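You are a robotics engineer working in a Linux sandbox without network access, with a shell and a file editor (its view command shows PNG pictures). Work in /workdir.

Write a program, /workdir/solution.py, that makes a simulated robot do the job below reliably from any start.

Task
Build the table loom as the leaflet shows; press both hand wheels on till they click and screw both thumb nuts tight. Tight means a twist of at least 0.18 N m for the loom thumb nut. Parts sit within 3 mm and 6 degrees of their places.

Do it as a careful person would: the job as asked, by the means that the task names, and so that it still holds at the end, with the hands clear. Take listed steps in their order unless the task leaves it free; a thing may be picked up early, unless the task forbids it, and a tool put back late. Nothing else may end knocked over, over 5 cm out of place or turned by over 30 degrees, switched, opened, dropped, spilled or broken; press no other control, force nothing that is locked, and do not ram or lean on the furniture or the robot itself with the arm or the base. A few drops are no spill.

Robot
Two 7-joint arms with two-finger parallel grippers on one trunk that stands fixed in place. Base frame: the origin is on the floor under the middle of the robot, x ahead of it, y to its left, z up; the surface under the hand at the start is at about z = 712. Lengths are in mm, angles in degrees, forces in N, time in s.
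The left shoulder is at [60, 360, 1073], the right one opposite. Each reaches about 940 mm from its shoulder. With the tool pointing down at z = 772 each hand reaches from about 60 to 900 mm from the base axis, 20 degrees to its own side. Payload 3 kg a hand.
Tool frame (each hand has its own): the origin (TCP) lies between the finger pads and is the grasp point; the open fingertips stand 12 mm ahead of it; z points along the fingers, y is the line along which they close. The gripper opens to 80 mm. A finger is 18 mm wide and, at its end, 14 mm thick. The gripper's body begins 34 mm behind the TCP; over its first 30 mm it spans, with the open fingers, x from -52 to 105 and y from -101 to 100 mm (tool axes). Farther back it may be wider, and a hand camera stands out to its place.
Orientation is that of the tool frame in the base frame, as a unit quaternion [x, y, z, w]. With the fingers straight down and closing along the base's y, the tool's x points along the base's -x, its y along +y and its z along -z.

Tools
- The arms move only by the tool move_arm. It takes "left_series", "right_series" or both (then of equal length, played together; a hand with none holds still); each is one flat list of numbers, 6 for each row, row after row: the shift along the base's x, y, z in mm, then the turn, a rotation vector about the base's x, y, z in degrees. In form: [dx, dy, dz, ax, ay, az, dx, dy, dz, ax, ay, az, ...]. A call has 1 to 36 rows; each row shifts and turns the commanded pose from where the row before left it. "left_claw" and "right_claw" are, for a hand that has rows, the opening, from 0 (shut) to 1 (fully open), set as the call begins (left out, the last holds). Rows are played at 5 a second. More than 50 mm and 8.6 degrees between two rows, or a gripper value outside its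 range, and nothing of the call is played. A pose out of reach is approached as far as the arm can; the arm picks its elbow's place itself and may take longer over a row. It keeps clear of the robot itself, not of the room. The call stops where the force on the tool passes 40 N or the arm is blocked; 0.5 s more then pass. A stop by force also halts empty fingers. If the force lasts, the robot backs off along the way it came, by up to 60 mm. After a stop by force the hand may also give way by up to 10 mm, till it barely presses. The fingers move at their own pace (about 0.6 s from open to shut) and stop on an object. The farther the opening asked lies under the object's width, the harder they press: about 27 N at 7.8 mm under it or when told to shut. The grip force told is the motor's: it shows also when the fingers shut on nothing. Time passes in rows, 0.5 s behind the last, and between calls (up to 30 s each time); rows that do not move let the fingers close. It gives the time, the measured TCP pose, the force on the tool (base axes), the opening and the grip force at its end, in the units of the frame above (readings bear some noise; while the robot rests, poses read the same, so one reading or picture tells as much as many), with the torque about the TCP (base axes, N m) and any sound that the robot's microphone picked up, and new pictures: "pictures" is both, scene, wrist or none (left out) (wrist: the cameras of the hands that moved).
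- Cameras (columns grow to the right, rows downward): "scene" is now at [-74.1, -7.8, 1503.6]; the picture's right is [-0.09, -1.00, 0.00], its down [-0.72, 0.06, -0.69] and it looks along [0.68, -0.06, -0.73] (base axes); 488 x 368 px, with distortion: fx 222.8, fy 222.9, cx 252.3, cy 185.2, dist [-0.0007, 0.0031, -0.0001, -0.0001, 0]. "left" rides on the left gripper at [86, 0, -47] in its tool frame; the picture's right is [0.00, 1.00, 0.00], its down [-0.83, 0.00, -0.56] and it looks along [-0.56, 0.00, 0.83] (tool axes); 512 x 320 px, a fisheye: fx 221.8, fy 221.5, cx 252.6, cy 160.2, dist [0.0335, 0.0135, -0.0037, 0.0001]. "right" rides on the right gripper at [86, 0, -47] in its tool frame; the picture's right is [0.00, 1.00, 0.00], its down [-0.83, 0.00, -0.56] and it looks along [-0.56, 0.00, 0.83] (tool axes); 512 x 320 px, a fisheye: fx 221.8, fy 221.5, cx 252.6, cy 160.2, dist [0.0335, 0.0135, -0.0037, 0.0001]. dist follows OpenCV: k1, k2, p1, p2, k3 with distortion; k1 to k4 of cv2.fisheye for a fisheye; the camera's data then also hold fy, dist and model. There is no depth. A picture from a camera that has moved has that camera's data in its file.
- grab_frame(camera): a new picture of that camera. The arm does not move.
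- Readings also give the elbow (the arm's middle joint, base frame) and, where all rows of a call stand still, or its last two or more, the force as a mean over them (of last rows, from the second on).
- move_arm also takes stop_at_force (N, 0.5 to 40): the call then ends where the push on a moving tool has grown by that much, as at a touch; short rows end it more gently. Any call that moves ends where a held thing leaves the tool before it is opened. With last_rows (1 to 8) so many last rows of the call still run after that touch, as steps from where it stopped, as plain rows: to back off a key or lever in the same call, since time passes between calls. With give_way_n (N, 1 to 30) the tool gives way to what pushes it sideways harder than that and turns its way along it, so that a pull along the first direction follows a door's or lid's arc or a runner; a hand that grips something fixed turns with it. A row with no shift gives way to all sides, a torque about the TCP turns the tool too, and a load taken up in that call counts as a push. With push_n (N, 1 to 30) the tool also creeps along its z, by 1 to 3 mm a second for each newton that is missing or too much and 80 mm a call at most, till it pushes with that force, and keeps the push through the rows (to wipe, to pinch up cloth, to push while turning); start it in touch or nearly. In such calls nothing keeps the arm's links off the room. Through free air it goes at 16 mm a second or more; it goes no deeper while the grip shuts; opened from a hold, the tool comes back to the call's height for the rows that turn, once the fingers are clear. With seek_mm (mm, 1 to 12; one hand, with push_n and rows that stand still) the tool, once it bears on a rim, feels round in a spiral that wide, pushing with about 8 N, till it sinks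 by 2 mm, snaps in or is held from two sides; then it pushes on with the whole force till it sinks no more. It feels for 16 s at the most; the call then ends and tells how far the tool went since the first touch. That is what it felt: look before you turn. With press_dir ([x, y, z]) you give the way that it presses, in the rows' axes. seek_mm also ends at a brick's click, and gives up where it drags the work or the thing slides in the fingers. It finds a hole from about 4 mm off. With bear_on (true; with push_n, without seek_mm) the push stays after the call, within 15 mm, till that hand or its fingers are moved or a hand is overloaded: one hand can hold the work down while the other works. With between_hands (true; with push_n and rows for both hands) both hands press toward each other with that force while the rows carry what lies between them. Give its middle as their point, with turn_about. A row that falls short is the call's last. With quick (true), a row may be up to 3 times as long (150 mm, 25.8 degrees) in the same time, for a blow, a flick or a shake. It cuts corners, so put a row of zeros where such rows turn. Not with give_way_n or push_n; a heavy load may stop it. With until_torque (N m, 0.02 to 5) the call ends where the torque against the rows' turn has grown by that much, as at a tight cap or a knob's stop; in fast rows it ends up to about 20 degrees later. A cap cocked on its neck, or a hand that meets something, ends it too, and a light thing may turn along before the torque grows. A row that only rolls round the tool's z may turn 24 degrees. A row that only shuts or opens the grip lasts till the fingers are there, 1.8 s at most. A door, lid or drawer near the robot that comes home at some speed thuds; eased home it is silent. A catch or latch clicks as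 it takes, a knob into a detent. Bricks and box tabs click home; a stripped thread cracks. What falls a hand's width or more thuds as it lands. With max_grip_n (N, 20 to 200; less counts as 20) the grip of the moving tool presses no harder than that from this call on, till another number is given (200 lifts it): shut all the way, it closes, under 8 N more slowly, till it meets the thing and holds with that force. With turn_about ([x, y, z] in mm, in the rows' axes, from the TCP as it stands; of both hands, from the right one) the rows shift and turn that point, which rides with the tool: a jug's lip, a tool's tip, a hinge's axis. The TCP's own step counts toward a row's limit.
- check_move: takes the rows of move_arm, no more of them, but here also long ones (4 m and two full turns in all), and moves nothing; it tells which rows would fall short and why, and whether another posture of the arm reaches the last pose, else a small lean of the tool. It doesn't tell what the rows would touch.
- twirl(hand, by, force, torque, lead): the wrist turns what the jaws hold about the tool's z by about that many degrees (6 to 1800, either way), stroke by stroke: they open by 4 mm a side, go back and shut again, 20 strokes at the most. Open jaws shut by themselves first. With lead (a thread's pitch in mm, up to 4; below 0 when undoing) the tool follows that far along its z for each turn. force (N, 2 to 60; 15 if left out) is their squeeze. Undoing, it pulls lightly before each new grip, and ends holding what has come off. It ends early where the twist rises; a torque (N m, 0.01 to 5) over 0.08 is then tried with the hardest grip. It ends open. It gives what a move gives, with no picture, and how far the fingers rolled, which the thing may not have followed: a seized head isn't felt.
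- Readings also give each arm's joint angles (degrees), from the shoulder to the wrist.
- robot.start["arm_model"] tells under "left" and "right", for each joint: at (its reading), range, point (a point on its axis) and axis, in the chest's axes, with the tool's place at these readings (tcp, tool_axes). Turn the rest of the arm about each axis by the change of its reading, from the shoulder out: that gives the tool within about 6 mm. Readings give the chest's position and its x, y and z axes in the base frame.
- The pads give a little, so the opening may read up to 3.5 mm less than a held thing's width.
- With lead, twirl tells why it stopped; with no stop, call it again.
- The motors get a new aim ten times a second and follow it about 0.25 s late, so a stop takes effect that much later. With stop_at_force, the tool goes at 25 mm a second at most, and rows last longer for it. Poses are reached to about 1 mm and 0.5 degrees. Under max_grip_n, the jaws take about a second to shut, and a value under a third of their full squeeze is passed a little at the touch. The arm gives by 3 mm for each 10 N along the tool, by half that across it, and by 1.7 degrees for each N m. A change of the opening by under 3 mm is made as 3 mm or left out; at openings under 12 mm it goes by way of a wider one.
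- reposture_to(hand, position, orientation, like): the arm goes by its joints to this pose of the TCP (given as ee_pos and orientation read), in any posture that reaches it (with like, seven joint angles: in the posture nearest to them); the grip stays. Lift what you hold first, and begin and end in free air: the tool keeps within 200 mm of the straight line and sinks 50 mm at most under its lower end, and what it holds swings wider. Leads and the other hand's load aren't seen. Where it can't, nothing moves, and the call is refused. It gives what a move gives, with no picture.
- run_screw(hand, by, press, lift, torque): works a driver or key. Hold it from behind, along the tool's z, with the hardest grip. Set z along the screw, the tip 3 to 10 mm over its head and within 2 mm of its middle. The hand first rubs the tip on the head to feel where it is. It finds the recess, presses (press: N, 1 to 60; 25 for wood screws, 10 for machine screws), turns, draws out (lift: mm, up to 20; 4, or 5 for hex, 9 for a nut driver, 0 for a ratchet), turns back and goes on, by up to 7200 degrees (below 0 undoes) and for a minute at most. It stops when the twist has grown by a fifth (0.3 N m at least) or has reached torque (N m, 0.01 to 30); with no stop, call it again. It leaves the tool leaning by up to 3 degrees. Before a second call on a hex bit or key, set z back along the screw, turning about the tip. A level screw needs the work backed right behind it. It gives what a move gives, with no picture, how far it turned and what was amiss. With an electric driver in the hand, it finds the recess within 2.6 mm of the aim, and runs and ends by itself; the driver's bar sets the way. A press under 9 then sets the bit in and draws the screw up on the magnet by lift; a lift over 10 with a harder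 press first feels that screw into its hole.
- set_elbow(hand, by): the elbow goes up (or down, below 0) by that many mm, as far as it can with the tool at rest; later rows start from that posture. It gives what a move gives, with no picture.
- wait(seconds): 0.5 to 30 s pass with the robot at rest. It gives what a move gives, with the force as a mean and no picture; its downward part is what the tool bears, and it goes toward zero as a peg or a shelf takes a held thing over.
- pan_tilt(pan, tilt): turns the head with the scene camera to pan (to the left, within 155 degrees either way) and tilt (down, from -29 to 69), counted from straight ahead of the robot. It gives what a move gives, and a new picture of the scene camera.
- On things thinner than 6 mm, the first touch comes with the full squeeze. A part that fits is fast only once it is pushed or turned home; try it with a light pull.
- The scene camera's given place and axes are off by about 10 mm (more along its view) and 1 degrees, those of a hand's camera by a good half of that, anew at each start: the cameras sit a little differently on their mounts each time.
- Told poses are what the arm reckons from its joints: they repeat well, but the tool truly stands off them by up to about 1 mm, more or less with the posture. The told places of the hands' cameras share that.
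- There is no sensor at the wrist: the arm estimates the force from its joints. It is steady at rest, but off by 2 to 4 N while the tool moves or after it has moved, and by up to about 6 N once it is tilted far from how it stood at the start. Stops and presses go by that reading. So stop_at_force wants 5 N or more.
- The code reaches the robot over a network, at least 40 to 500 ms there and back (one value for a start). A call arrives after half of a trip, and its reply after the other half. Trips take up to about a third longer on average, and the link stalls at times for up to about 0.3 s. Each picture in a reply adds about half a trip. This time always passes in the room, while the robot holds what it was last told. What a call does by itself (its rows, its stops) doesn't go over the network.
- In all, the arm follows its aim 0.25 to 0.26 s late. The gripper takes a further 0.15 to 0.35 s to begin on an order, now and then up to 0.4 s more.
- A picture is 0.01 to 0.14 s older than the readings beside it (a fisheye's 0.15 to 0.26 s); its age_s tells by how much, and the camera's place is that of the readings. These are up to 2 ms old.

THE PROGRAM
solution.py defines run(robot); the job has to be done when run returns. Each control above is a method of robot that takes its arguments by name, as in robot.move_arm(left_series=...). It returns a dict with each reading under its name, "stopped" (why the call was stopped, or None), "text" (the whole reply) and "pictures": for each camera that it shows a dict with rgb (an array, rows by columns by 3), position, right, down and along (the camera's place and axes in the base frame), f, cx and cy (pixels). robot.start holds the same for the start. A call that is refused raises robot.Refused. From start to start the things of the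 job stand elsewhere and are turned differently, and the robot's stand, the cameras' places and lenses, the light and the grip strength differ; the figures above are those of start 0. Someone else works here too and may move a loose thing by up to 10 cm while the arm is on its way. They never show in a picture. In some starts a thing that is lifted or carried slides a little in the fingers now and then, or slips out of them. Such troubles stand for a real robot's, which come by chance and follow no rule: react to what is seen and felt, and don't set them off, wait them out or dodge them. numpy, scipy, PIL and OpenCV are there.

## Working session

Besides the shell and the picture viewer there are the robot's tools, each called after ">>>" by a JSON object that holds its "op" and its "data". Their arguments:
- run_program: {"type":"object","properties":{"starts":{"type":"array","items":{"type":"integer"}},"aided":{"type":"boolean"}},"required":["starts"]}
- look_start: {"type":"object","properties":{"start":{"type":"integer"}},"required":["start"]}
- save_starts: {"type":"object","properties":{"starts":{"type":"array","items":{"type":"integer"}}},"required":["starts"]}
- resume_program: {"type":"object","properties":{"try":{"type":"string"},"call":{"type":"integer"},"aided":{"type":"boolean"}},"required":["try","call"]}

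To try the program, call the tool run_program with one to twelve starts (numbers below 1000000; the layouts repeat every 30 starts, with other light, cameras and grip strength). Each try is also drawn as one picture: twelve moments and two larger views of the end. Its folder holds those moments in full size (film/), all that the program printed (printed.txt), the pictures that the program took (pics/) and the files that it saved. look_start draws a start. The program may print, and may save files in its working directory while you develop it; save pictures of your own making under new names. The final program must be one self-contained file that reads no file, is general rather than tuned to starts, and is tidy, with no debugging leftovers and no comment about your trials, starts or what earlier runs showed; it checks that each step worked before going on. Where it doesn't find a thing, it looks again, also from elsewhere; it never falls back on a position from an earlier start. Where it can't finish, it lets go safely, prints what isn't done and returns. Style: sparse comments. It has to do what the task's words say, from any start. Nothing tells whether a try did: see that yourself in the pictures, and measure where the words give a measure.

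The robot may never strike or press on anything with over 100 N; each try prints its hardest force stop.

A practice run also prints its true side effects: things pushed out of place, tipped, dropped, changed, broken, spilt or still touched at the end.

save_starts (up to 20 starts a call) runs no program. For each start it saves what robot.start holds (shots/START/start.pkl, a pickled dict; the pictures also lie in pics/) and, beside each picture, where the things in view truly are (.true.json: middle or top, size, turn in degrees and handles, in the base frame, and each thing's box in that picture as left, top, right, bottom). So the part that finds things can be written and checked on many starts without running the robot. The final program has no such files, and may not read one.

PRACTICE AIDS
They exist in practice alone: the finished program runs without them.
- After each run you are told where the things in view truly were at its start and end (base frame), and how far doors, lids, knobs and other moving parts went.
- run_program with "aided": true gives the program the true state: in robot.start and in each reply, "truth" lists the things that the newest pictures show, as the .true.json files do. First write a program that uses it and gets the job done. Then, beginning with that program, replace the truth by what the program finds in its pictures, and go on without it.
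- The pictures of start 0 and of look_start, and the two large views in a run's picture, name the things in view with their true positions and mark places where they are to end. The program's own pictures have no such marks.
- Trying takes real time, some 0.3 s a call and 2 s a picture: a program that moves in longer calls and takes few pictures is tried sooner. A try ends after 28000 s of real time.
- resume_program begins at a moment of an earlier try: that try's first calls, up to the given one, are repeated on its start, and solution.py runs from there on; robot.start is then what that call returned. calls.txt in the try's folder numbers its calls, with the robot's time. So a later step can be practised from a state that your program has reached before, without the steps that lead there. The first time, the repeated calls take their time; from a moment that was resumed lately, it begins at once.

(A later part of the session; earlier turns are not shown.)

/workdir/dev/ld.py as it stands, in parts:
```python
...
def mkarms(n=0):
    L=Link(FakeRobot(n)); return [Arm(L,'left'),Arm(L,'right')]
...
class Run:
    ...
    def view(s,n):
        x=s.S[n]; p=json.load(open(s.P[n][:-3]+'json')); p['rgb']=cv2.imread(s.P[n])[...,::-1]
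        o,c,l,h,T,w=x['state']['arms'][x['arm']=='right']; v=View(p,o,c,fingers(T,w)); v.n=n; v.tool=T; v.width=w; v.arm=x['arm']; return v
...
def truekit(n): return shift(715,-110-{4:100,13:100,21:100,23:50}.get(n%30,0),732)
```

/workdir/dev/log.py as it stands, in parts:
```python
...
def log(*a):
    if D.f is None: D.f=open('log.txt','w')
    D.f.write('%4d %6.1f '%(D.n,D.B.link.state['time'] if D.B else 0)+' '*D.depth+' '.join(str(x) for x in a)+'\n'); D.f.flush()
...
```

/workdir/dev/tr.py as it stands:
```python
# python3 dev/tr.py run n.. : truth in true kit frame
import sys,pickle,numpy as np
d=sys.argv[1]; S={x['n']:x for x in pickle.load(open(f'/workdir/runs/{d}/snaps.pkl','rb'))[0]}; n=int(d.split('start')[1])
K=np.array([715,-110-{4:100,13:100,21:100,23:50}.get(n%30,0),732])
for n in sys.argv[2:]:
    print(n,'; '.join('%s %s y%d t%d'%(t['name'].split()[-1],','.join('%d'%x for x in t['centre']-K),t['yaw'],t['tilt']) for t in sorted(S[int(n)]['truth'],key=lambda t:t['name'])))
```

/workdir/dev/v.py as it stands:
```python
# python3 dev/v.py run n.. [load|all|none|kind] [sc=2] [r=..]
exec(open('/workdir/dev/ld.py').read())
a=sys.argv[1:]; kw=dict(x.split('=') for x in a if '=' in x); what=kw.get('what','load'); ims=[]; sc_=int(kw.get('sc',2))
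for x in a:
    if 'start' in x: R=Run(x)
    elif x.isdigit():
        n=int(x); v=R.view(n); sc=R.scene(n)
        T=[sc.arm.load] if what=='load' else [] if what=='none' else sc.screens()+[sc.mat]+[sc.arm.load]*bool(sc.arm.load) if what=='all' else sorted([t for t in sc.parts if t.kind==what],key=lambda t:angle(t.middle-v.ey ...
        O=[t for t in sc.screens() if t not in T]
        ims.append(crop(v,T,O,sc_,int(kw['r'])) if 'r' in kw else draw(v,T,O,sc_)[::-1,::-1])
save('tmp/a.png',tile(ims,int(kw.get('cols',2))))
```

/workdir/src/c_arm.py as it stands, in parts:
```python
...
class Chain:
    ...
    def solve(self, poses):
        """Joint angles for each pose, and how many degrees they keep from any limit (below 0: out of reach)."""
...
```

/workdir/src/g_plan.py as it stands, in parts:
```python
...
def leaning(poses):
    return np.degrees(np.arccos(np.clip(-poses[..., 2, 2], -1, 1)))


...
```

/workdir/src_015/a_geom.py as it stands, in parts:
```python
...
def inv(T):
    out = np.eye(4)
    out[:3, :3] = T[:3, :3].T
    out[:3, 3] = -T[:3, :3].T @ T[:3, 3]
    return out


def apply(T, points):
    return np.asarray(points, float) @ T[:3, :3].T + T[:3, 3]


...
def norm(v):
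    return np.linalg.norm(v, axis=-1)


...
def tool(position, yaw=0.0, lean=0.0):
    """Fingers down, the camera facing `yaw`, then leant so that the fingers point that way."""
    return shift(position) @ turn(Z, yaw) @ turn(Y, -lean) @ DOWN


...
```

```bash
cd /workdir && W=250 ./L 020_start1 148 159 "kit \[" | head -20; W=200 ./L 020_start12 195 226 "kit \["; python3 - <<'E'
exec(open('/workdir/dev/ld.py').read())
A=mkarms(0); print(A[0].chain.solve([A[0].home]),A[0].home[:3,3])
R=Run('020_start1')
for n in sorted(R.S)[-4:]:
    v=R.view(n); print(n,v.arm,v.tool[:3,3],leaning(v.tool),A[v.arm=='right'].chain.solve([v.tool]))
print(open(R.P[n][:-3]+'json').read()[:600])
E
```

```text
149 track key (v149) mark 1.82 [-0.2 0.3 -0.2 -0.1 0.7 0.1] TRUE err[-0.8 0.4 0.7] yaw 119.9/120 tilt 1.0/1
149 track key (v149) mark 1.78 [-0.3 0.4 -0.2 -0.1 1.7 0.1] TRUE err[-0.9 0.3 0.7] yaw 119.9/120 tilt 2.0/1
151 track key (v151) mark 1.58 [0.1 0.1 -0.1 -0.1 0.7 0] TRUE err[-0.8 0.5 0.6] yaw 119.9/120 tilt 0.2/0
151 track key (v151) mark 1.57 [0.5 0.2 -0.4 -0.1 1.0 0] TRUE err[-1.3 0.4 0.5] yaw 119.9/120 tilt 0.5/0
153 . l [538.8 176.4 743.9] F [-1.5 -1.1 -1.2] T 0.4 w 25.5 touch
153 lower -> True miss[0.1 -0.2 0.3 -0.1 -0.2 0]
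155 ===== far left key cpu 35
155 carry key[-83.1 315.8 -1.0] (far left key,near left key,far right key,near right key)
155 inspect key[-83.1 315.8 -1.0]
156 . l [612.6 204.1 785.3] F [-1.6 -1.1 0] T 0.19 w 80.0 left hand out of reach, approached as far as the arm can: row 4 (row 4: joint 5, 6 at its end (1 is at the shoulder); short by 5.0 mm and 2.0 degrees)
157 . l [613.7 205.2 785.1] F [-0.8 -0.4 -0.8] T 0.21 w 80.0 left hand out of reach, approached as far as the arm can: row 1 (row 1: joint 5, 6 at its end (1 is at the shoulder); short by 22.0 mm and 8.0 degrees)
157 !! TROUBLE the left hand did not get through: out of reach
157 ===== far left key cpu 35
157 carry key[-83.1 315.8 -1.0] (far left key,near left key,far right key,near right key)
157 inspect key[-83.1 315.8 -1.0]
158 . l [613.9 205.0 784.9] F [-0.9 0.5 -1.7] T 0 w 80.0 left hand out of reach, approached as far as the arm can: row 1 (row 1: joint 5, 6 at its end (1 is at the shoulder); short by 4.0 mm and 3.0 degrees)
159 . l [615.4 205.4 784.1] F [0.4 0 -1.2] T 0.23 w 80.0 left hand out of reach, approached as far as the arm can: row 1 (row 1: joint 5, 6 at its end (1 is at the shoulder); short by 4.0 mm and 3.0 degrees)
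159 !! TROUBLE the left hand did not get through: out of reach
159 ===== far left key cpu 35
159 carry key[-83.1 315.8 -1.0] (far left key,near left key,far right key,near right key)
197 track key (v197) mark 1.17 [-1.5 0.2 -1.0 -0.2 -1.5 0] TRUE err[0.4 -1.6 0.6] yaw 90.1/90 tilt 1.7/2
197 track key (v197) mark 1.20 [-1.8 0.2 -0.8 -0.2 -2.1 0] TRUE err[0.3 -1.9 0.3] yaw 90.1/90 tilt 2.3/2
199 track key (v199) mark 1.06 [-1.6 0.3 -1.0 -0.2 -1.0 0.1] TRUE err[0.6 -0.5 1.4] yaw 90.3/90 tilt 0.4/2
199 track key (v199) mark 1.07 [-2.1 0.3 -0.8 -0.1 -1.5 0] TRUE err[0.5 -1.0 1.0] yaw 90.3/90 tilt 0.1/2
201 . r [776.5 -210.8 797.0] F [-1.1 -0.2 0.3] T 0.11 w 17.9 touch
201 lower -> True miss[1.2 0.3 -0.8 -0.1 0.1 -0.1]
204 track key (v204) mark 1.44 [0.1 0.4 -0.4 -0.1 0.1 0.5] TRUE err[1.0 -0.2 1.3] yaw 90.8/90 tilt 0.1/0
204 track key (v204) mark 1.49 [0.1 0.2 -1.0 0.1 0 0.8] TRUE err[1.0 -0.4 0.8] yaw 91.2/90 tilt 0.1/0
204 shows_seated -> True
204 ===== far left key cpu 42
204 carry key[-155.0 -310.0 -1.0] (far left key)
204 plan -> r c1.8 w18 o34 pick(l0 y150 m41) put(l0 y-89 m6) hold[0 0 10.0] far left key
204 grasp key[-155.0 -310.0 -1.0] move
207 track key (v207) mark 08 [-0.6 -0.2 0 0 0 -0.3] TRUE err[-32.7 42.8 0.8] yaw 149.8/69 tilt 0/90
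207 !! TROUBLE the key is not as last seen
207 ===== far left key cpu 42
207 carry key[-155.0 -310.0 -1.0] (far left key)
207 inspect key[-155.0 -310.0 -1.0]
211 track key (v211) mark 08 [-0.3 -0.1 0 0.2 -0.2 -0.2] TRUE err[-32.3 42.9 0.7] yaw 149.8/69 tilt 0.2/90
213 track key (v211,v213) mark 07 [0 -0.3 0.1 0.2 0 -0.1] TRUE err[-32.2 42.5 0.8] yaw 150.0/69 tilt 0.2/90
213 identify (v211,v213) key[-156.2 -311.5 -1.3] mark 0.18 rival 0.17 up [0 0 1.0]
213 !! TROUBLE lost the key
213 ===== far left key cpu 44
213 search key key[-155.0 -310.0 -1.0]
217 identify (v217,v215) key[-123.1 -354.1 -0.8] mark 1.32 rival 1.07 up [1.0 0 0]
217 identify (v217,v215) key[-237.3 -399.2 -7.0] mark 0.36 rival 0.32 up [0 0 1.0]
217 identify (v217,v215) key[159.6 -190.6 -7.0] mark 0.46 rival 0.40 up [0 0 -1.0]
217 identify (v215,v217) key[29.1 -153.9 -5.0] mark 0.38 rival 0.33 up [0 1.0 0]
217 discover -> key[-60.0 100.0 51.0] key[60.0 -100.0 51.0] key[-60.0 -100.0 51.0] key[-123.1 -354.1 -0.8]
217 carry key[-123.1 -354.1 -0.8] (far left key)
217 inspect key[-123.1 -354.1 -0.8]
219 track key (v219) mark 1.43 [0.3 -0.1 0 -2.1 -0.6 1.0] TRUE err[0.4 -1.0 1.0] yaw 106.4/69 tilt 90.6/90
221 track key (v219,v221) mark 1.36 [0.2 0 -0.4 -0.9 -0.1 1.3] TRUE err[0.3 -0.7 0.7] yaw 100.0/69 tilt 90.1/90
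221 identify (v219,v221) key[-123.0 -354.0 -1.2] mark 1.38 rival 1.02 up [1.0 0 0]
221 inspect -> key[-123.0 -354.0 -1.2] up[1.0 0 0]TRUE err[0.3 -0.7 0.7] yaw 88.8/69 tilt 90.0/90
221 plan -> r c8.4 w18 o34 pick(l29 y1 m5) put(l59 y180 m16) hold[4.3 0 7.5] ('stage', [-170.0, 290.0, -1.0], 0)
221 grasp key[-123.0 -354.0 -1.2] move
223 track key (v223) mark 1.55 [0.8 0.1 0.2 -0.2 0.1 0.7] TRUE err[1.1 -0.6 0.8] yaw 73.8/69 tilt 89.9/90
225 . r [585.4 -464.2 736.6] F [-0.5 0.4 0.6] T 01 w 34.1 
(array([[-26.58, -19.64,  -0.  , 150.92,   0.01,  48.72, -26.57]]), array([23.08])) [ 419.97  539.99 1000.2 ]
182 left [636.6 206.4 796.9] 21.790945679089127 (array([[ 27.6 ,  33.1 , -12.29, 128.8 ,  -4.65,  -2.15,  23.54]]), array([30.85]))
186 left [636.9 205.  797.2] 21.90353237375595 (array([[ 29.19,  33.27, -13.72, 128.62,  -5.3 ,  -1.86,  24.37]]), array([31.14]))
190 left [635.4 205.5 797.5] 21.788619545543327 (array([[ 28.31,  32.97, -12.86, 128.98,  -4.91,  -2.06,  23.93]]), array([30.94]))
194 left [637.8 207.8 796.1] 22.013283807033453 (array([[ 28.15,  33.4 , -12.97, 128.65,  -4.85,  -2.34,  23.72]]), array([30.66]))
{"position": [539.9, 206.9, 808.8], "right": [-0.0037, 1.0, -0.0009], "down": [0.5555, 0.0028, 0.8315], "along": [0.8315, 0.0026, -0.5555], "f": 221.8, "cx": 252.6, "cy": 160.2, "fy": 221.5, "dist": [0.0335, 0.0135, -0.0037, 0.0001], "model": "fisheye", "age_s": 0.236}
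```

```bash
cd /workdir && cat > L <<'E'
#!/bin/bash
# L run from to [grep -v pattern]
awk -v a=$2 -v b=$3 '$1>=a && $1<=b' /workdir/runs/$1/log.txt | grep -v "${4:-zzzz}" | grep -v "${K:-kit \[}" | sed 's/^ *\([0-9]*\) *[0-9.]* */\1 /; s/-0\.0\b/0/g; s/\([ []\)0\.0\b/\10/g; s/move_arm //; s/stopped in row [0-9]* ([a-z]* hand): //; s/ T [-0-9.]* w/ w/; s/; the commanded pose is now the measured one//; s/([a-z ,]* key)$//; s/ cpu [0-9]*//; s/hand out of reach, approached as far as the arm can/OOR/; s/ (1 is at the shoulder)//' | cut -c1-${W:-190}
E
./L 020_start3 262 432 "=====\|grasp\| inspect key\|carry\|identify\|track key (v[0-9]*,\|discover" | head -70
```

```text
264 track key (v264) mark 1.34 [0 0.1 -0.1 -0.4 1.1 0.4] TRUE err[-0.1 0.8 2.3] yaw 54.1/54 tilt 1.0/0
268 inspect -> key[-104.4 -45.1 -0.7] up[0 0 1.0]TRUE err[-0.5 0.6 2.7] yaw 53.9/54 tilt 0/0
268 plan -> l c6.5 w26 o52 pick(l14 y-12 m27) put(l15 y-149 m48) hold[0 0.5 7.9] ('stage', [-170.0, 290.0, -1.0], 0)
273 track key (v273) mark 1.20 [0.2 -0.1 -0.1 -0.2 0 -0.4] TRUE err[-1.2 -1.1 1.7] yaw 53.5/54 tilt 0.2/0
275 . l [609.1 -157.5 740.5] F [1.9 0.2 2.5] w 52.6 
278 !! TROUBLE no grip on the key
282 track key (v282) mark 1.85 [0.3 0.5 0 -1.1 -0.2 0.7] TRUE err[-0.7 -1.2 1.7] yaw 54.2/54 tilt 1.3/0
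287 inspect -> key[-104.7 -46.5 -0.9] up[0 0 1.0]TRUE err[-0.9 -0.7 2.0] yaw 52.8/54 tilt 0/0
287 plan -> l c6.2 w26 o52 pick(l14 y-193 m27) put(l15 y30 m48) hold[0 1.3 10.8] ('stage', [-170.0, 290.0, -1.0], 0)
291 track key (v291) mark 1.39 [0.6 1.3 0 0 0 0.5] TRUE err[-1.5 -1.3 1.3] yaw 53.3/54 tilt 0.1/0
293 . l [608.0 -157.7 744.1] F [0.6 1.4 1.4] w 52.0 
296 !! TROUBLE no grip on the key
300 track key (v300) mark 1.74 [0.3 0.5 0 -0.3 -0.9 -0.1] TRUE err[-0.7 -1.1 1.3] yaw 53.2/54 tilt 0.9/0
304 inspect -> key[-104.8 -46.1 -0.3] up[0 0 1.0]TRUE err[-1.0 -0.3 2.7] yaw 54.4/54 tilt 0/0
304 plan -> l c8.8 w26 o52 pick(l29 y-191 m31) put(l30 y60 m47) hold[0 1.0 7.7] ('stage', [-170.0, 290.0, -1.0], 0)
308 track key (v308) mark 1.53 [0.7 0.8 0 0 0 -0.3] TRUE err[-0.9 -1.5 2.1] yaw 54.1/54 tilt 0/0
310 . l [610.0 -157.5 742.4] F [-1.0 -1.9 2.9] w 52.0 
313 !! TROUBLE no grip on the key
317 track key (v317) mark 1.79 [0.1 0.5 -0.1 -0.4 0.9 0.3] TRUE err[-0.6 -1.3 2.0] yaw 54.4/54 tilt 1.0/0
321 inspect -> key[-105.2 -46.1 -0.5] up[0 0 1.0]TRUE err[-1.4 0 2.6] yaw 54.3/54 tilt 0/0
321 plan -> r c8.9 w26 o52 pick(l29 y168 m20) put(l29 y180 m33) hold[0 1.0 7.7] ('stage', [-170.0, 290.0, -1.0], 0)
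325 track key (v325) mark 1.71 [1.1 1.0 0 -0.2 -0.1 0.1] TRUE err[-1.4 0.7 2.5] yaw 54.5/54 tilt 0.2/0
327 . r [608.2 -156.1 741.5] F [-1.3 2.1 0.8] w 52.0 
330 !! TROUBLE no grip on the key
333 track key (v333) mark 1.53 [0.1 0 -0.1 0.6 -1.1 -0.2] TRUE err[-0.7 0.2 2.7] yaw 54.3/55 tilt 1.3/0
337 inspect -> key[-104.5 -45.4 -0.9] up[0 0 1.0]TRUE err[-0.5 0.2 2.8] yaw 54.3/55 tilt 0/0
337 plan -> r c9.4 w26 o52 pick(l15 y-11 m38) put(l14 y60 m32) hold[0 0.5 7.9] ('stage', [-170.0, 290.0, -1.0], 0)
341 track key (v341) mark 1.33 [0.5 0 0 -0.1 -0.1 -0.3] TRUE err[-0.6 0.6 2.3] yaw 53.9/55 tilt 0.2/0
343 . r [609.6 -156.7 740.9] F [-0.5 -0.3 0.6] w 52.0 
346 !! TROUBLE no grip on the key
350 track key (v350) mark 1.89 [-0.1 0.6 0 0.1 0.9 0.4] TRUE err[-0.4 1.4 2.6] yaw 54.4/55 tilt 0.7/0
354 inspect -> key[-104.4 -45.2 -1.4] up[0 0 1.0]TRUE err[-0.6 1.4 2.3] yaw 54.7/55 tilt 0/0
354 plan -> l c9.7 w26 o52 pick(l15 y-11 m26) put(l15 y-149 m48) hold[0 0.5 7.9] ('stage', [-170.0, 290.0, -1.0], 0)
359 track key (v359) mark 1.21 [0.7 -0.6 0 -0.1 -0.1 -0.3] TRUE err[-0.9 -1.0 1.3] yaw 54.3/55 tilt 0.1/0
361 . l [609.8 -159.0 740.9] F [0.3 -0.2 2.3] w 52.0 
364 !! TROUBLE no grip on the key
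368 track key (v368) mark 1.38 [-0.8 -0.4 -0.1 1.5 -0.5 0.5] TRUE err[-1.5 -1.3 1.1] yaw 54.9/55 tilt 1.5/0
372 inspect -> key[-104.3 -46.1 -1.0] up[0 0 1.0]TRUE err[-1.6 -1.3 1.3] yaw 55.9/55 tilt 0/0
372 plan -> l c11.1 w26 o48 pick(l31 y-204 m30) put(l30 y60 m48) hold[0 4.0 12.9] ('stage', [-170.0, 290.0, -1.0], 0)
376 track key (v376) mark 1.61 [-0.2 0.1 0 -0.1 0 -0.5] TRUE err[-1.6 -1.0 1.4] yaw 55.5/55 tilt 0.1/0
378 . l [605.2 -159.3 745.6] F [-0.1 0.8 3.1] w 48.1 
380 . l [604.5 -158.3 769.9] F [1.2 0.9 0.8] w 25.7 
380 put left [-170.0 290.0 -1.0] [0 0 15.0]
385 track key (v385) mark 1.62 [0.9 0 0.6 0.1 -0.3 -0.1] TRUE err[-0.5 -0.6 0] yaw 150.2/151 tilt 0.3/5
385 track key (v385) mark 1.63 [1.4 0 0.4 0.1 -1.2 -0.1] TRUE err[-0.5 -0.7 0.3] yaw 150.2/151 tilt 1.2/5
387 track key (v387) mark 1.55 [1.2 0.2 0.9 0 -0.1 -0.1] TRUE err[-1.0 -1.3 0.1] yaw 150.2/151 tilt 0.1/5
387 track key (v387) mark 1.58 [1.2 0.2 1.0 0 -1.0 -0.1] TRUE err[-1.0 -1.2 -0.1] yaw 150.2/151 tilt 1.0/5
389 . l [545.6 181.6 745.6] F [0.4 1.1 2.7] w 25.7 touch
389 lower -> True miss[-0.7 0.3 -0.7 0.1 0 0.1]
391 plan -> l c1.2 w18 o34 pick(l0 y-29 m43) put(l0 y-89 m30) hold[0 0 10.0] near left key
393 track key (v393) mark 1.65 [-0.2 0.4 -0.1 -0.3 0.1 1.5] TRUE err[-0.4 -0.5 1.0] yaw 151.6/151 tilt 0.3/0
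395 . l [543.5 177.2 742.2] F [1.9 0.3 1.1] w 32.8 
397 . l [542.8 177.4 767.4] F [0.9 0.7 1.0] w 17.6 
397 put left [-60.0 100.0 51.0] [0 0 19.0]
400 track key (v400) mark 1.07 [-0.7 -0.1 -0.3 0 0.5 0] TRUE err[-0.7 -1.0 1.8] yaw 90.2/90 tilt 0.5/0
400 track key (v400) mark 1.07 [-1.1 -0.2 -0.2 0 1.1 0] TRUE err[-0.7 -1.2 1.6] yaw 90.2/90 tilt 1.1/0
402 track key (v402) mark 0.94 [-1.0 -0.1 -0.5 0 0.1 0] TRUE err[-0.7 -1.2 1.7] yaw 90.2/90 tilt 0.4/0
402 track key (v402) mark 0.98 [-1.5 -0.1 -0.5 0 1.8 0] TRUE err[-0.6 -1.4 1.7] yaw 90.2/90 tilt 1.3/0
404 . l [654.6 -12.3 794.2] F [1.1 1.1 1.1] w 17.6 touch
404 lower -> True miss[0.9 -0.7 -0.3 0.2 0 -0.1]
407 track key (v407) mark 1.28 [-0.6 -0.2 -0.1 0.3 -0.8 -1.4] TRUE err[-0.9 -0.5 1.7] yaw 88.8/90 tilt 0.8/0
407 track key (v407) mark 1.34 [-0.6 -1.1 -1.0 1.3 -1.5 -2.1] TRUE err[-1.0 -1.4 0.8] yaw 88.2/90 tilt 2.0/0
407 shows_seated -> True
407 plan -> r c1.3 w18 o34 pick(l0 y150 m41) put(l0 y90 m26) hold[0 0 10.0] far right key
410 track key (v410) mark 1.56 [-0.3 -0.4 0 0.1 -0.2 1.1] TRUE err[-0.5 1.3 2.6] yaw 151.2/152 tilt 0.2/0
412 . r [544.4 -211.1 743.8] F [-1.4 0.1 1.4] w 34.4 
414 . r [544.0 -211.0 768.9] F [-1.1 -0.4 -1.3] w 17.6 
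414 put right [60.0 -100.0 51.0] [0 0 19.0]
418 track key (v418) mark 1.31 [0.5 0.6 0.5 -0.1 -0.3 0.1] TRUE err[-0.5 0.8 2.5] yaw 90.2/90 tilt 0.1/0
418 track key (v418) mark 1.33 [0.3 0.6 0.7 -0.1 -0.3 0.1] TRUE err[-0.5 1.1 2.3] yaw 90.2/90 tilt 0.2/0
```

```bash
cd /workdir && grep -n "TROUBLE\|heard\|plan ->\|discover" runs/020_start3/log.txt | awk '{$1="";print}' | cut -c1-170 | head -24; python3 - <<'E'
import pickle,numpy as np
S=pickle.load(open('/workdir/runs/020_start3/snaps.pkl','rb'))[0]; seen=[]
for x in S:
    for t in x['truth']:
        c=np.array(t['centre'])-[715,-110,732]
        if 'key' in t['name'] and c[2]<10 and all(np.linalg.norm(c-s)>5 for s in seen): seen.append(c); print(x['n'],c,t['yaw'],t['tilt'])
E
```

```text
 34 64.3 discover -> key[-103.9 -44.9 -1.2] key[-126.4 148.6 -1.2] key[-204.4 317.2 -1.7] key[-100.7 189.4 -1.1]
 34 64.3 discover -> nut[-126.3 -289.1 -7.4] nut[-94.2 -367.0 -7.4]
 34 64.3 discover -> shuttle[114.0 -71.6 -10.2]
 50 113.0 plan -> l c7.1 w26 o52 pick(l29 y-116 m38) put(l29 y-240 m16) hold[-0.0 -2.5 10.3] ('stage', [-170.0, -100.0, -1.0], 0)
 59 135.7 !! TROUBLE no grip on the key
 67 152.6 plan -> r c7.0 w18 o45 pick(l9 y21 m29) put(l0 y149 m41) hold[-0.0 0.0 13.0] ('stage', [-170.0, -100.0, -1.0], 0)
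 73 170.9 . move_arm r [617.5 78.2 746.2] F [0.5 0.4 3.2] T 0.19 w 17.6 heard: thud
 74 172.6 . move_arm r [617.4 78.0 770.3] F [-0.9 -0.7 -0.9] T -0.05 w 17.6 heard: thud, thud, thud
 89 196.6 plan -> r c12.2 w22 o77 pick(l15 y39 m17) put(l15 y120 m44) hold[8.9 0.0 11.6] ('stage', [-170.0, -325.0, -6.0], 0)
 106 232.4 plan -> l c1.3 w12 o28 pick(l0 y0 m42) put(l0 y-89 m20) hold[-0.0 0.0 95.0] near side
 129 270.2 plan -> r c1.0 w12 o28 pick(l10 y0 m15) put(l10 y89 m23) hold[0.0 0.0 92.0] far side
 148 307.9 plan -> r c1.7 w25 o41 pick(l0 y0 m32) put(l0 y0 m23) hold[-0.0 0.0 6.0] left beam
 166 337.9 plan -> r c1.1 w25 o41 pick(l0 y0 m33) put(l0 y0 m34) hold[-0.0 0.0 6.0] right beam
 189 375.5 !! TROUBLE lost the key
 193 382.5 discover -> key[-104.1 -45.1 -1.0] key[-125.6 150.3 -1.0] key[-170.0 -100.0 -1.0]
 195 392.0 discover -> key[-104.1 -45.1 -1.0] key[-125.6 150.3 -1.0] key[-170.0 -100.0 -1.0]
 198 398.4 discover -> key[-104.1 -45.1 -1.0] key[-125.6 150.3 -1.0] key[-170.0 -100.0 -1.0] key[-115.9 -29.5 -1.0]
 198 398.4 plan -> r c2.1 w18 o38 pick(l0 y-1 m35) put(l0 y90 m42) hold[-0.0 0.0 10.0] near right key
 223 445.9 !! TROUBLE lost the key
 229 457.3 discover -> key[-104.1 -45.1 -1.0] key[-60.0 -100.0 51.0] key[-170.0 -100.0 -1.0]
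 232 466.2 discover -> key[-104.1 -45.1 -1.0] key[-60.0 -100.0 51.0] key[-170.0 -100.0 -1.0]
 234 471.9 discover -> key[-104.1 -45.1 -1.0] key[-60.0 -100.0 51.0] key[-170.0 -100.0 -1.0] key[-231.1 -143.9 -11.0]
 234 471.9 plan -> r c6.3 w26 o52 pick(l15 y167 m38) put(l14 y210 m32) hold[0.0 0.5 7.9] ('stage', [-170.0, 290.0, -1.0], 0)
 242 486.6 !! TROUBLE no grip on the key
3 [-100.  190.   -1.] 178.0 0
3 [-104.  -45.   -1.] -127.0 0
3 [-204.  318.   -1.] -76.0 0
3 [-126.  150.   -1.] 167.0 0
78 [-224.  679. -723.] 170.0 90
87 [-170. -103.   -1.] -28.0 0
393 [-171.  288.   -1.] 151.0 0
```

```bash
cd /workdir && export OMP_NUM_THREADS=1 OPENBLAS_NUM_THREADS=1 && ./L 020_start3 50 74 "identify\|track key (v[0-9]*,"; sed -n 60,75p runs/020_start3/calls.txt | tr '\n' ';'; python3 - <<'E'
exec(open('/workdir/dev/ld.py').read())
R=Run('020_start3')
for n in sorted(R.S):
    if 50<n<80:
        v=R.view(n); print(n,v.arm,apply(inv(truekit(3)),v.tool[:3,3]),v.tool[:3,2],[(np.array(t['centre'])-[715,-110,732]).tolist() for t in R.S[n]['truth'] if 'key' in t['name']])
E
```

```text
50 inspect -> key[-99.7 190.6 -1.1] up[0 0 1.0]TRUE err[-0.2 0 2.0] yaw 177.8/178 tilt 0/0
50 carry key[-99.7 190.6 -1.1] (far left key,near left key,far right key,near right key) aside=True
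50 plan -> l c7.1 w26 o52 pick(l29 y-116 m38) put(l29 y-240 m16) hold[0 -2.5 10.3] ('stage', [-170.0, -100.0, -1.0], 0)
50 grasp key[-99.7 190.6 -1.1] move
54 track key (v54) mark 1.53 [-0.6 -0.6 0 0.2 0 0.4] TRUE err[-0.8 -1.3 1.3] yaw 178.2/178 tilt 0.2/0
56 . l [614.2 75.1 742.9] F [0.5 0.2 2.0] w 52.0 
59 !! TROUBLE no grip on the key
59 ===== near side
59 inspect key[-100.3 190.0 -1.0]
63 track key (v63) mark 1.30 [1.3 0.9 -0.6 -1.2 -0.2 -0.1] TRUE err[-0.8 -1.2 0.6] yaw 178.1/178 tilt 1.1/0
67 inspect -> key[-98.4 190.9 -1.1] up[0 0 1.0]TRUE err[-0.5 -1.1 0.9] yaw 177.4/178 tilt 0/0
67 carry key[-98.4 190.9 -1.1] (far left key,near left key,far right key,near right key) aside=True
67 plan -> r c7.0 w18 o45 pick(l9 y21 m29) put(l0 y149 m41) hold[0 0 13.0] ('stage', [-170.0, -100.0, -1.0], 0)
67 grasp key[-98.4 190.9 -1.1] move
70 track key (v70) mark 1.39 [0 0 0 -0.1 -0.2 0.7] TRUE err[0.6 -0.7 2.1] yaw 178.2/178 tilt 0.3/0
72 . r [617.4 77.7 745.8] F [-1.3 -2.4 -0.4] w 45.0 
73 . r [617.5 78.2 746.2] F [0.5 0.4 3.2] w 17.6 heard: thud
74 . r [617.4 78.0 770.3] F [-0.9 -0.7 -0.9] w 17.6 heard: thud, thud, thud
74 put right [-170.0 -100.0 -1.0] [0 0 15.0]
60 139.8 s move_arm;61 142.3 s move_arm;62 143.6 s move_arm;63 143.8 s grab_frame;64 145.3 s move_arm;65 151.2 s move_arm;66 152.6 s move_arm;67 152.8 s grab_frame;68 160.3 s move_arm;69 165.2 s move_arm;70 165.5 s grab_frame;71 167.4 s move_arm;72 169.5 s move_arm;73 170.9 s move_arm;74 172.6 s move_arm;75 173.7 s move_arm;54 left [-100.2  187.1   47.1] [ 0.22  0.45 -0.87] [[-100.0, 190.0, -1.0], [-104.0, -45.0, -1.0], [-204.0, 318.0, -1.0], [-126.0, 150.0, -1.0]]
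63 left [-124.5  174.    60.7] [-0.03 -0.02 -1.  ] [[-99.0, 191.0, -1.0], [-104.0, -45.0, -1.0], [-204.0, 318.0, -1.0], [-126.0, 150.0, -1.0]]
67 left [-96.7 191.3  66.4] [ 0.33  0.19 -0.93] [[-99.0, 191.0, -1.0], [-104.0, -45.0, -1.0], [-204.0, 318.0, -1.0], [-126.0, 150.0, -1.0]]
70 right [-98.5 186.7  47.9] [-0.06  0.16 -0.98] [[-99.0, 191.0, -1.0], [-104.0, -45.0, -1.0], [-204.0, 318.0, -1.0], [-126.0, 150.0, -1.0]]
78 right [-171.  -100.6   49.2] [ 0.03 -0.01 -1.  ] [[-175.0, -98.0, 35.0], [-104.0, -47.0, -1.0], [-224.0, 679.0, -723.0], [-126.0, 148.0, -1.0]]
```

```bash
cd /workdir && grep  "TROUBLE\|heard\|plan ->" runs/020_start10/log.txt | awk '{$2="";print}' | cut -c1-150 | head -16
```

```text
46  plan -> l c1.3 w12 o28 pick(l0 y0 m42) put(l0 y-90 m20) hold[-0.0 0.0 95.0] near side
63  plan -> r c1.0 w12 o28 pick(l10 y0 m14) put(l10 y89 m23) hold[0.0 0.0 92.0] far side
81  plan -> r c1.7 w25 o41 pick(l0 y0 m32) put(l0 y0 m22) hold[-0.0 0.0 6.0] left beam
100  plan -> r c1.1 w25 o41 pick(l0 y0 m33) put(l0 y0 m34) hold[-0.0 0.0 6.0] right beam
123  plan -> r c1.2 w18 o34 pick(l0 y5 m32) put(l0 y89 m42) hold[-0.0 0.0 10.0] near right key
139  plan -> l c3.1 w18 o34 pick(l0 y-87 m44) put(l0 y-89 m31) hold[0.0 -0.0 13.0] near left key
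156  plan -> r c5.0 w18 o44 pick(l29 y-27 m27) put(l30 y90 m27) hold[4.0 -0.0 11.9] far right key
169  !! TROUBLE no grip on the key
177  plan -> l c5.3 w18 o44 pick(l15 y-28 m39) put(l14 y-90 m13) hold[2.1 -0.0 12.7] far left key
224  !! TROUBLE the key does not go in
263  !! TROUBLE the key does not go in
315  plan -> r c5.9 w18 o38 pick(l45 y140 m39) put(l45 y-90 m26) hold[5.7 0.0 10.7] far right key
327  !! TROUBLE no grip on the key
335  plan -> r c8.0 w18 o44 pick(l30 y-31 m23) put(l30 y89 m27) hold[4.0 -0.0 11.9] far right key
356  plan -> l c5.0 w26 o42 pick(l15 y19 m26) put(l15 y-150 m47) hold[0.0 0.5 7.9] ('stage', [-170.0, 290.0, -1.0], 0)
374  plan -> l c1.8 w18 o34 pick(l15 y-60 m47) put(l14 y89 m12) hold[1.3 0.0 9.8] far left key
```

```bash
cd /workdir && export OMP_NUM_THREADS=1 OPENBLAS_NUM_THREADS=1 && ./L 020_start10 156 200 "identify\|track key (v[0-9]*,\|=====\|carry\|inspect" | head -40; ./L 020_start10 224 236 "track"|head; python3 dev/v.py 020_start10 $(./L 020_start10 156 191 | grep -o "^[0-9]* track key (v[0-9]*)" | awk '{print $1}' | uniq | sed -n '1p;3p;4p;5p') what=all sc=1 cols=2
```

```text
156 track key (v156) mark 1.35 [-0.2 0.1 -0.1 0.5 -0.5 -0.4] TRUE err[-0.9 0.6 0.6] yaw 89.7/90 tilt 0.7/0
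156 track key (v156) mark 1.41 [-0.3 -0.3 -1.3 3.1 -1.2 -1.0] TRUE err[-1.1 0.2 -0.6] yaw 89.1/90 tilt 3.3/0
156 shows_seated -> True
156 plan -> r c5.0 w18 o44 pick(l29 y-27 m27) put(l30 y90 m27) hold[4.0 0 11.9] far right key
156 grasp key[-105.0 77.1 -0.6] move
160 track key (v160) mark 1.35 [-0.1 -0.4 0 0 0 -0.2] TRUE err[0.1 0.6 1.1] yaw 128.4/128 tilt 0/0
162 . r [607.2 -29.6 768.7] F [0 0.5 1.6] w 44.1 touch
164 . r [605.9 -29.8 768.1] F [0 0.5 3.2] w 44.1 touch
166 . r [606.2 -30.7 765.2] F [-0.2 1.6 -0.4] w 44.1 touch
169 !! TROUBLE no grip on the key
173 track key (v173) mark 1.25 [0.1 0.4 -0.2 -0.1 1.2 -1.8] TRUE err[-0.3 0.6 1.2] yaw 126.6/128 tilt 1.2/0
177 plan -> l c5.3 w18 o44 pick(l15 y-28 m39) put(l14 y-90 m13) hold[2.1 0 12.7] far left key
177 grasp key[-105.2 77.6 -1.3] move
182 track key (v182) mark 1.23 [0.6 -1.2 0.1 -0.1 0.1 0.1] TRUE err[0.3 -0.4 0.3] yaw 128.0/128 tilt 0.2/0
184 . l [608.2 -32.2 744.1] F [0.1 0.3 1.5] w 43.7 
186 . l [607.9 -31.1 768.9] F [-0.2 0.6 0.9] w 17.9 
186 put left [60.0 100.0 51.0] [0 0 19.0]
190 track key (v190) mark 0.97 [-1.7 -0.3 -0.8 0.1 1.1 -0.1] TRUE err[-0.2 1.9 0.7] yaw 90.2/89 tilt 1.0/2
190 track key (v190) mark 1.01 [-2.1 -0.3 -0.7 0.1 2.3 0] TRUE err[-0.2 1.7 0.7] yaw 90.2/89 tilt 2.1/2
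192 track key (v192) mark 0.72 [-1.4 -0.3 -0.9 0.1 1.5 -0.1] TRUE err[-0.2 2.5 0.5] yaw 89.9/89 tilt 0.7/1
192 track key (v192) mark 0.77 [-1.4 -0.3 -1.1 0.1 2.6 0] TRUE err[-0.2 2.9 0.6] yaw 89.8/89 tilt 1.7/1
194 . l [775.4 -6.7 812.4] F [0.6 0.4 1.5] w 17.9 touch
195 . l [775.7 -7.0 812.4] F [1.7 0.7 1.2] w 17.9 touch
195 lower -> False miss[0.5 -0.7 17.9 0.1 0.1 0] !!
196 . l [775.7 -5.7 813.4] F [0.3 0.3 1.2] w 17.9 
197 track key (v197) mark 0.79 [-1.6 -0.2 -1.0 0 1.6 0] TRUE err[0.5 2.4 1.0] yaw 89.7/89 tilt 0.3/0
197 track key (v197) mark 0.82 [-1.7 -0.2 -1.0 0 2.5 0] TRUE err[0.5 2.5 1.0] yaw 89.7/89 tilt 1.2/0
199 . l [776.7 -6.5 812.4] F [1.2 -0.4 1.2] w 17.9 touch
200 . l [776.8 -6.7 812.4] F [0.8 -0.4 1.5] w 17.9 touch
200 lower -> False miss[0.7 -0.1 17.0 0.2 0.1 0.2] !!
224 . l [773.9 -5.4 813.1] F [0.8 0.8 0.5] w 17.9 
224 !! TROUBLE the key does not go in
224 put left [-104.6 76.4 -1.1] [0 0 25.0]
232 . l [608.1 -29.1 748.7] F [-0.1 0.8 4.2] w 17.9 touch
233 . l [608.7 -29.7 748.5] F [-0.8 1.9 3.4] w 17.9 touch
233 lower -> False miss[1.2 0.4 5.2 0.1 -0.5 0.2] !!
234 . l [607.0 -30.2 767.9] F [-0.1 1.1 0.7] w 17.9 
```

View /workdir/tmp/a.png

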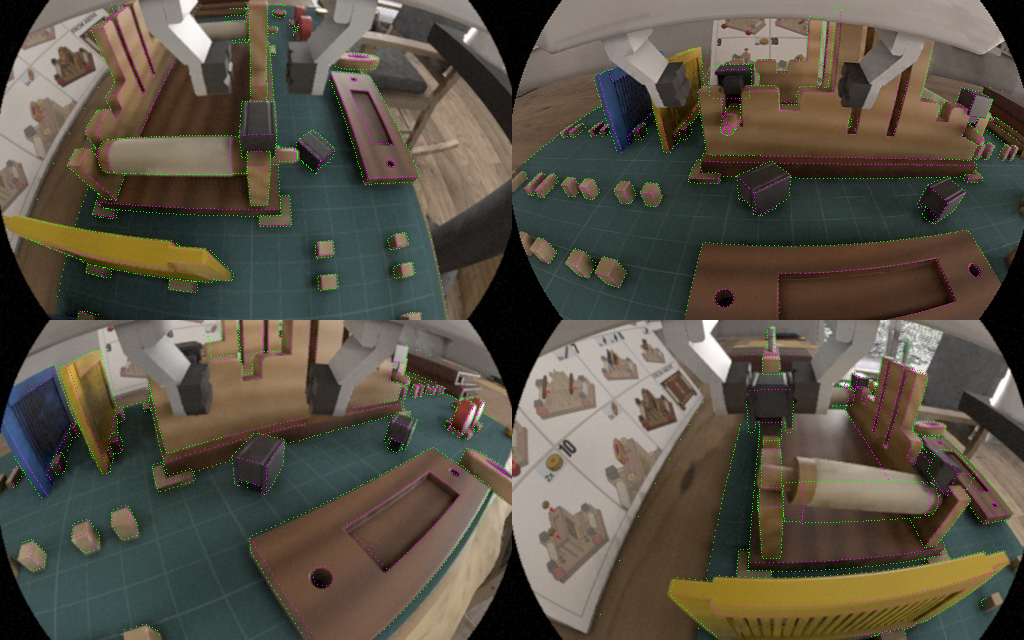

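```bash
cd /workdir && export OMP_NUM_THREADS=1 OPENBLAS_NUM_THREADS=1 && n=$(grep "===== bar" runs/020_start17/log.txt | head -1 | awk '{print $1}'); ./L 020_start17 $n $((n+26)) "=====\|carry" | head -32; m=$(./L 020_start17 $n $((n+26)) | grep -o "^[0-9]* track bar" | awk '{print $1}' | uniq | sed -n '3p;4p'); python3 dev/tr.py 020_start17 $m;  python3 dev/v.py 020_start17 $m what=all sc=1 cols=2
```

```text
398 track yellow heddle (v395,v398) mark 0.55 [0.3 0.3 0 0 0 0.1] TRUE err[-13.7 0.4 -5.0] yaw 180.0/85 tilt 0.1/90
398 track yellow heddle (v395,v398) mark 0.59 [0.5 -1.5 -1.5 -0.4 0.2 -1.4] TRUE err[-13.6 -1.5 -6.5] yaw 178.5/85 tilt 0.4/90
398 shows_seated -> True
398 plan -> r c2.2 w52 o68 pick(l0 y89 m47) put(l0 y0 m31) hold[0 0 3.0] bar
398 grasp bar[-171.3 30.6 -2.0] move
401 track bar (v401) mark 1.34 [-1.2 1.0 0 0 -0.1 0.2] TRUE err[0.3 -0.2 1.5] yaw 90.1/0 tilt 0.4/0
403 . r [543.3 -80.3 734.9] F [0.6 0 0.4] w 68.0 
405 . r [542.7 -80.3 760.5] F [0.9 0.7 2.1] w 51.4 
405 put right [0 0 107.0] [0 0 27.0]
408 track bar (v408) mark 1.05 [-0.1 -0.4 0.2 -0.1 0.4 -0.1] TRUE err[0.3 -0.5 1.5] yaw 0.2/90 tilt 0.5/1
408 track bar (v408) mark 1.03 [-0.1 -0.4 0.2 -0.1 0.4 -0.1] TRUE err[0.3 -0.5 1.4] yaw 0.2/90 tilt 0.5/1
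410 track bar (v410) mark 1.07 [-0.4 -0.3 0 -0.1 0.4 0] TRUE err[0.9 -0.6 1.5] yaw 0.2/90 tilt 0.1/0
410 track bar (v410) mark 1.05 [-0.5 -0.3 0 -0.1 0.4 0] TRUE err[1.0 -0.6 1.5] yaw 0.2/90 tilt 0.1/0
412 . r [717.0 -111.2 873.7] F [1.6 -0.4 1.2] w 51.4 touch
413 . r [717.4 -110.6 873.8] F [2.0 0.6 1.1] w 51.4 touch
413 lower -> False miss[0.8 0.6 30.3 -0.2 -0.2 -0.1] !!
414 . r [716.9 -111.0 873.7] F [0.7 0.1 6.6] w 51.4 
416 track bar (v416) mark 1.03 [-0.3 -0.6 -0.1 0 0.5 0] TRUE err[0.4 -0.6 1.3] yaw 179.6/90 tilt 0.3/1
416 track bar (v416) mark 1.01 [-0.3 -0.6 -0.1 0 0.5 0] TRUE err[0.4 -0.6 1.3] yaw 179.6/90 tilt 0.4/1
418 . r [717.0 -111.3 873.6] F [0.8 1.4 0.6] w 51.4 touch
419 . r [717.2 -111.2 873.6] F [0.6 0.3 1.7] w 51.4 touch
419 lower -> False miss[0.4 -0.1 30.4 0.2 -0.2 0.2] !!
420 . r [717.1 -110.9 873.5] F [1.3 0.4 6.3] w 51.4 
422 track bar (v422) mark 1.02 [-0.3 -0.4 -0.3 0 0.7 0.1] TRUE err[0.5 -0.2 1.3] yaw 0.1/90 tilt 0.2/0
422 track bar (v422) mark 1.02 [-0.3 -0.4 -0.3 0 0.7 0.1] TRUE err[0.5 -0.2 1.3] yaw 0.1/90 tilt 0.2/0
424 . r [716.9 -109.1 873.0] F [0.3 0.3 -0.2] w 51.4 touch
410 key -58,99,51 y90 t0; key -59,-101,51 y-90 t0; key 86,99,51 y-90 t25; key 86,-101,51 y-90 t25; heddle 2,15,62 y-90 t3; beam -5,99,32 y-90 t92; beam -5,-100,32 y-91 t92; wheel -79,99,29 y-91 t92; rod 16,61,27 y-94 t109; rod 15,-62,27 y-94 t109; shuttle -204,-203,-6 y93 t0; side -58,-1,56 y-90 t0; side 88,-1,56 y90 t25; nut -133,-115,-8 y-32 t0; bar 1,0,138 y-90 t0; heddle 16,-17,66 y-95 t90
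416 key -58,99,51 y90 t0; key -59,-101,51 y-90 t0; key 89,99,50 y-90 t28; key 88,-101,50 y-90 t28; heddle 3,15,62 y-90 t2; beam -5,99,32 y-90 t92; beam -5,-100,32 y-91 t92; wheel -79,99,29 y-91 t92; rod 16,61,26 y-94 t108; rod 15,-63,26 y-94 t108; shuttle -204,-203,-6 y93 t0; side -58,-1,56 y-90 t0; side 91,-1,55 y90 t28; nut -133,-115,-8 y-32 t0; bar 2,-1,138 y-90 t1; heddle 16,-18,66 y-95 t90
```

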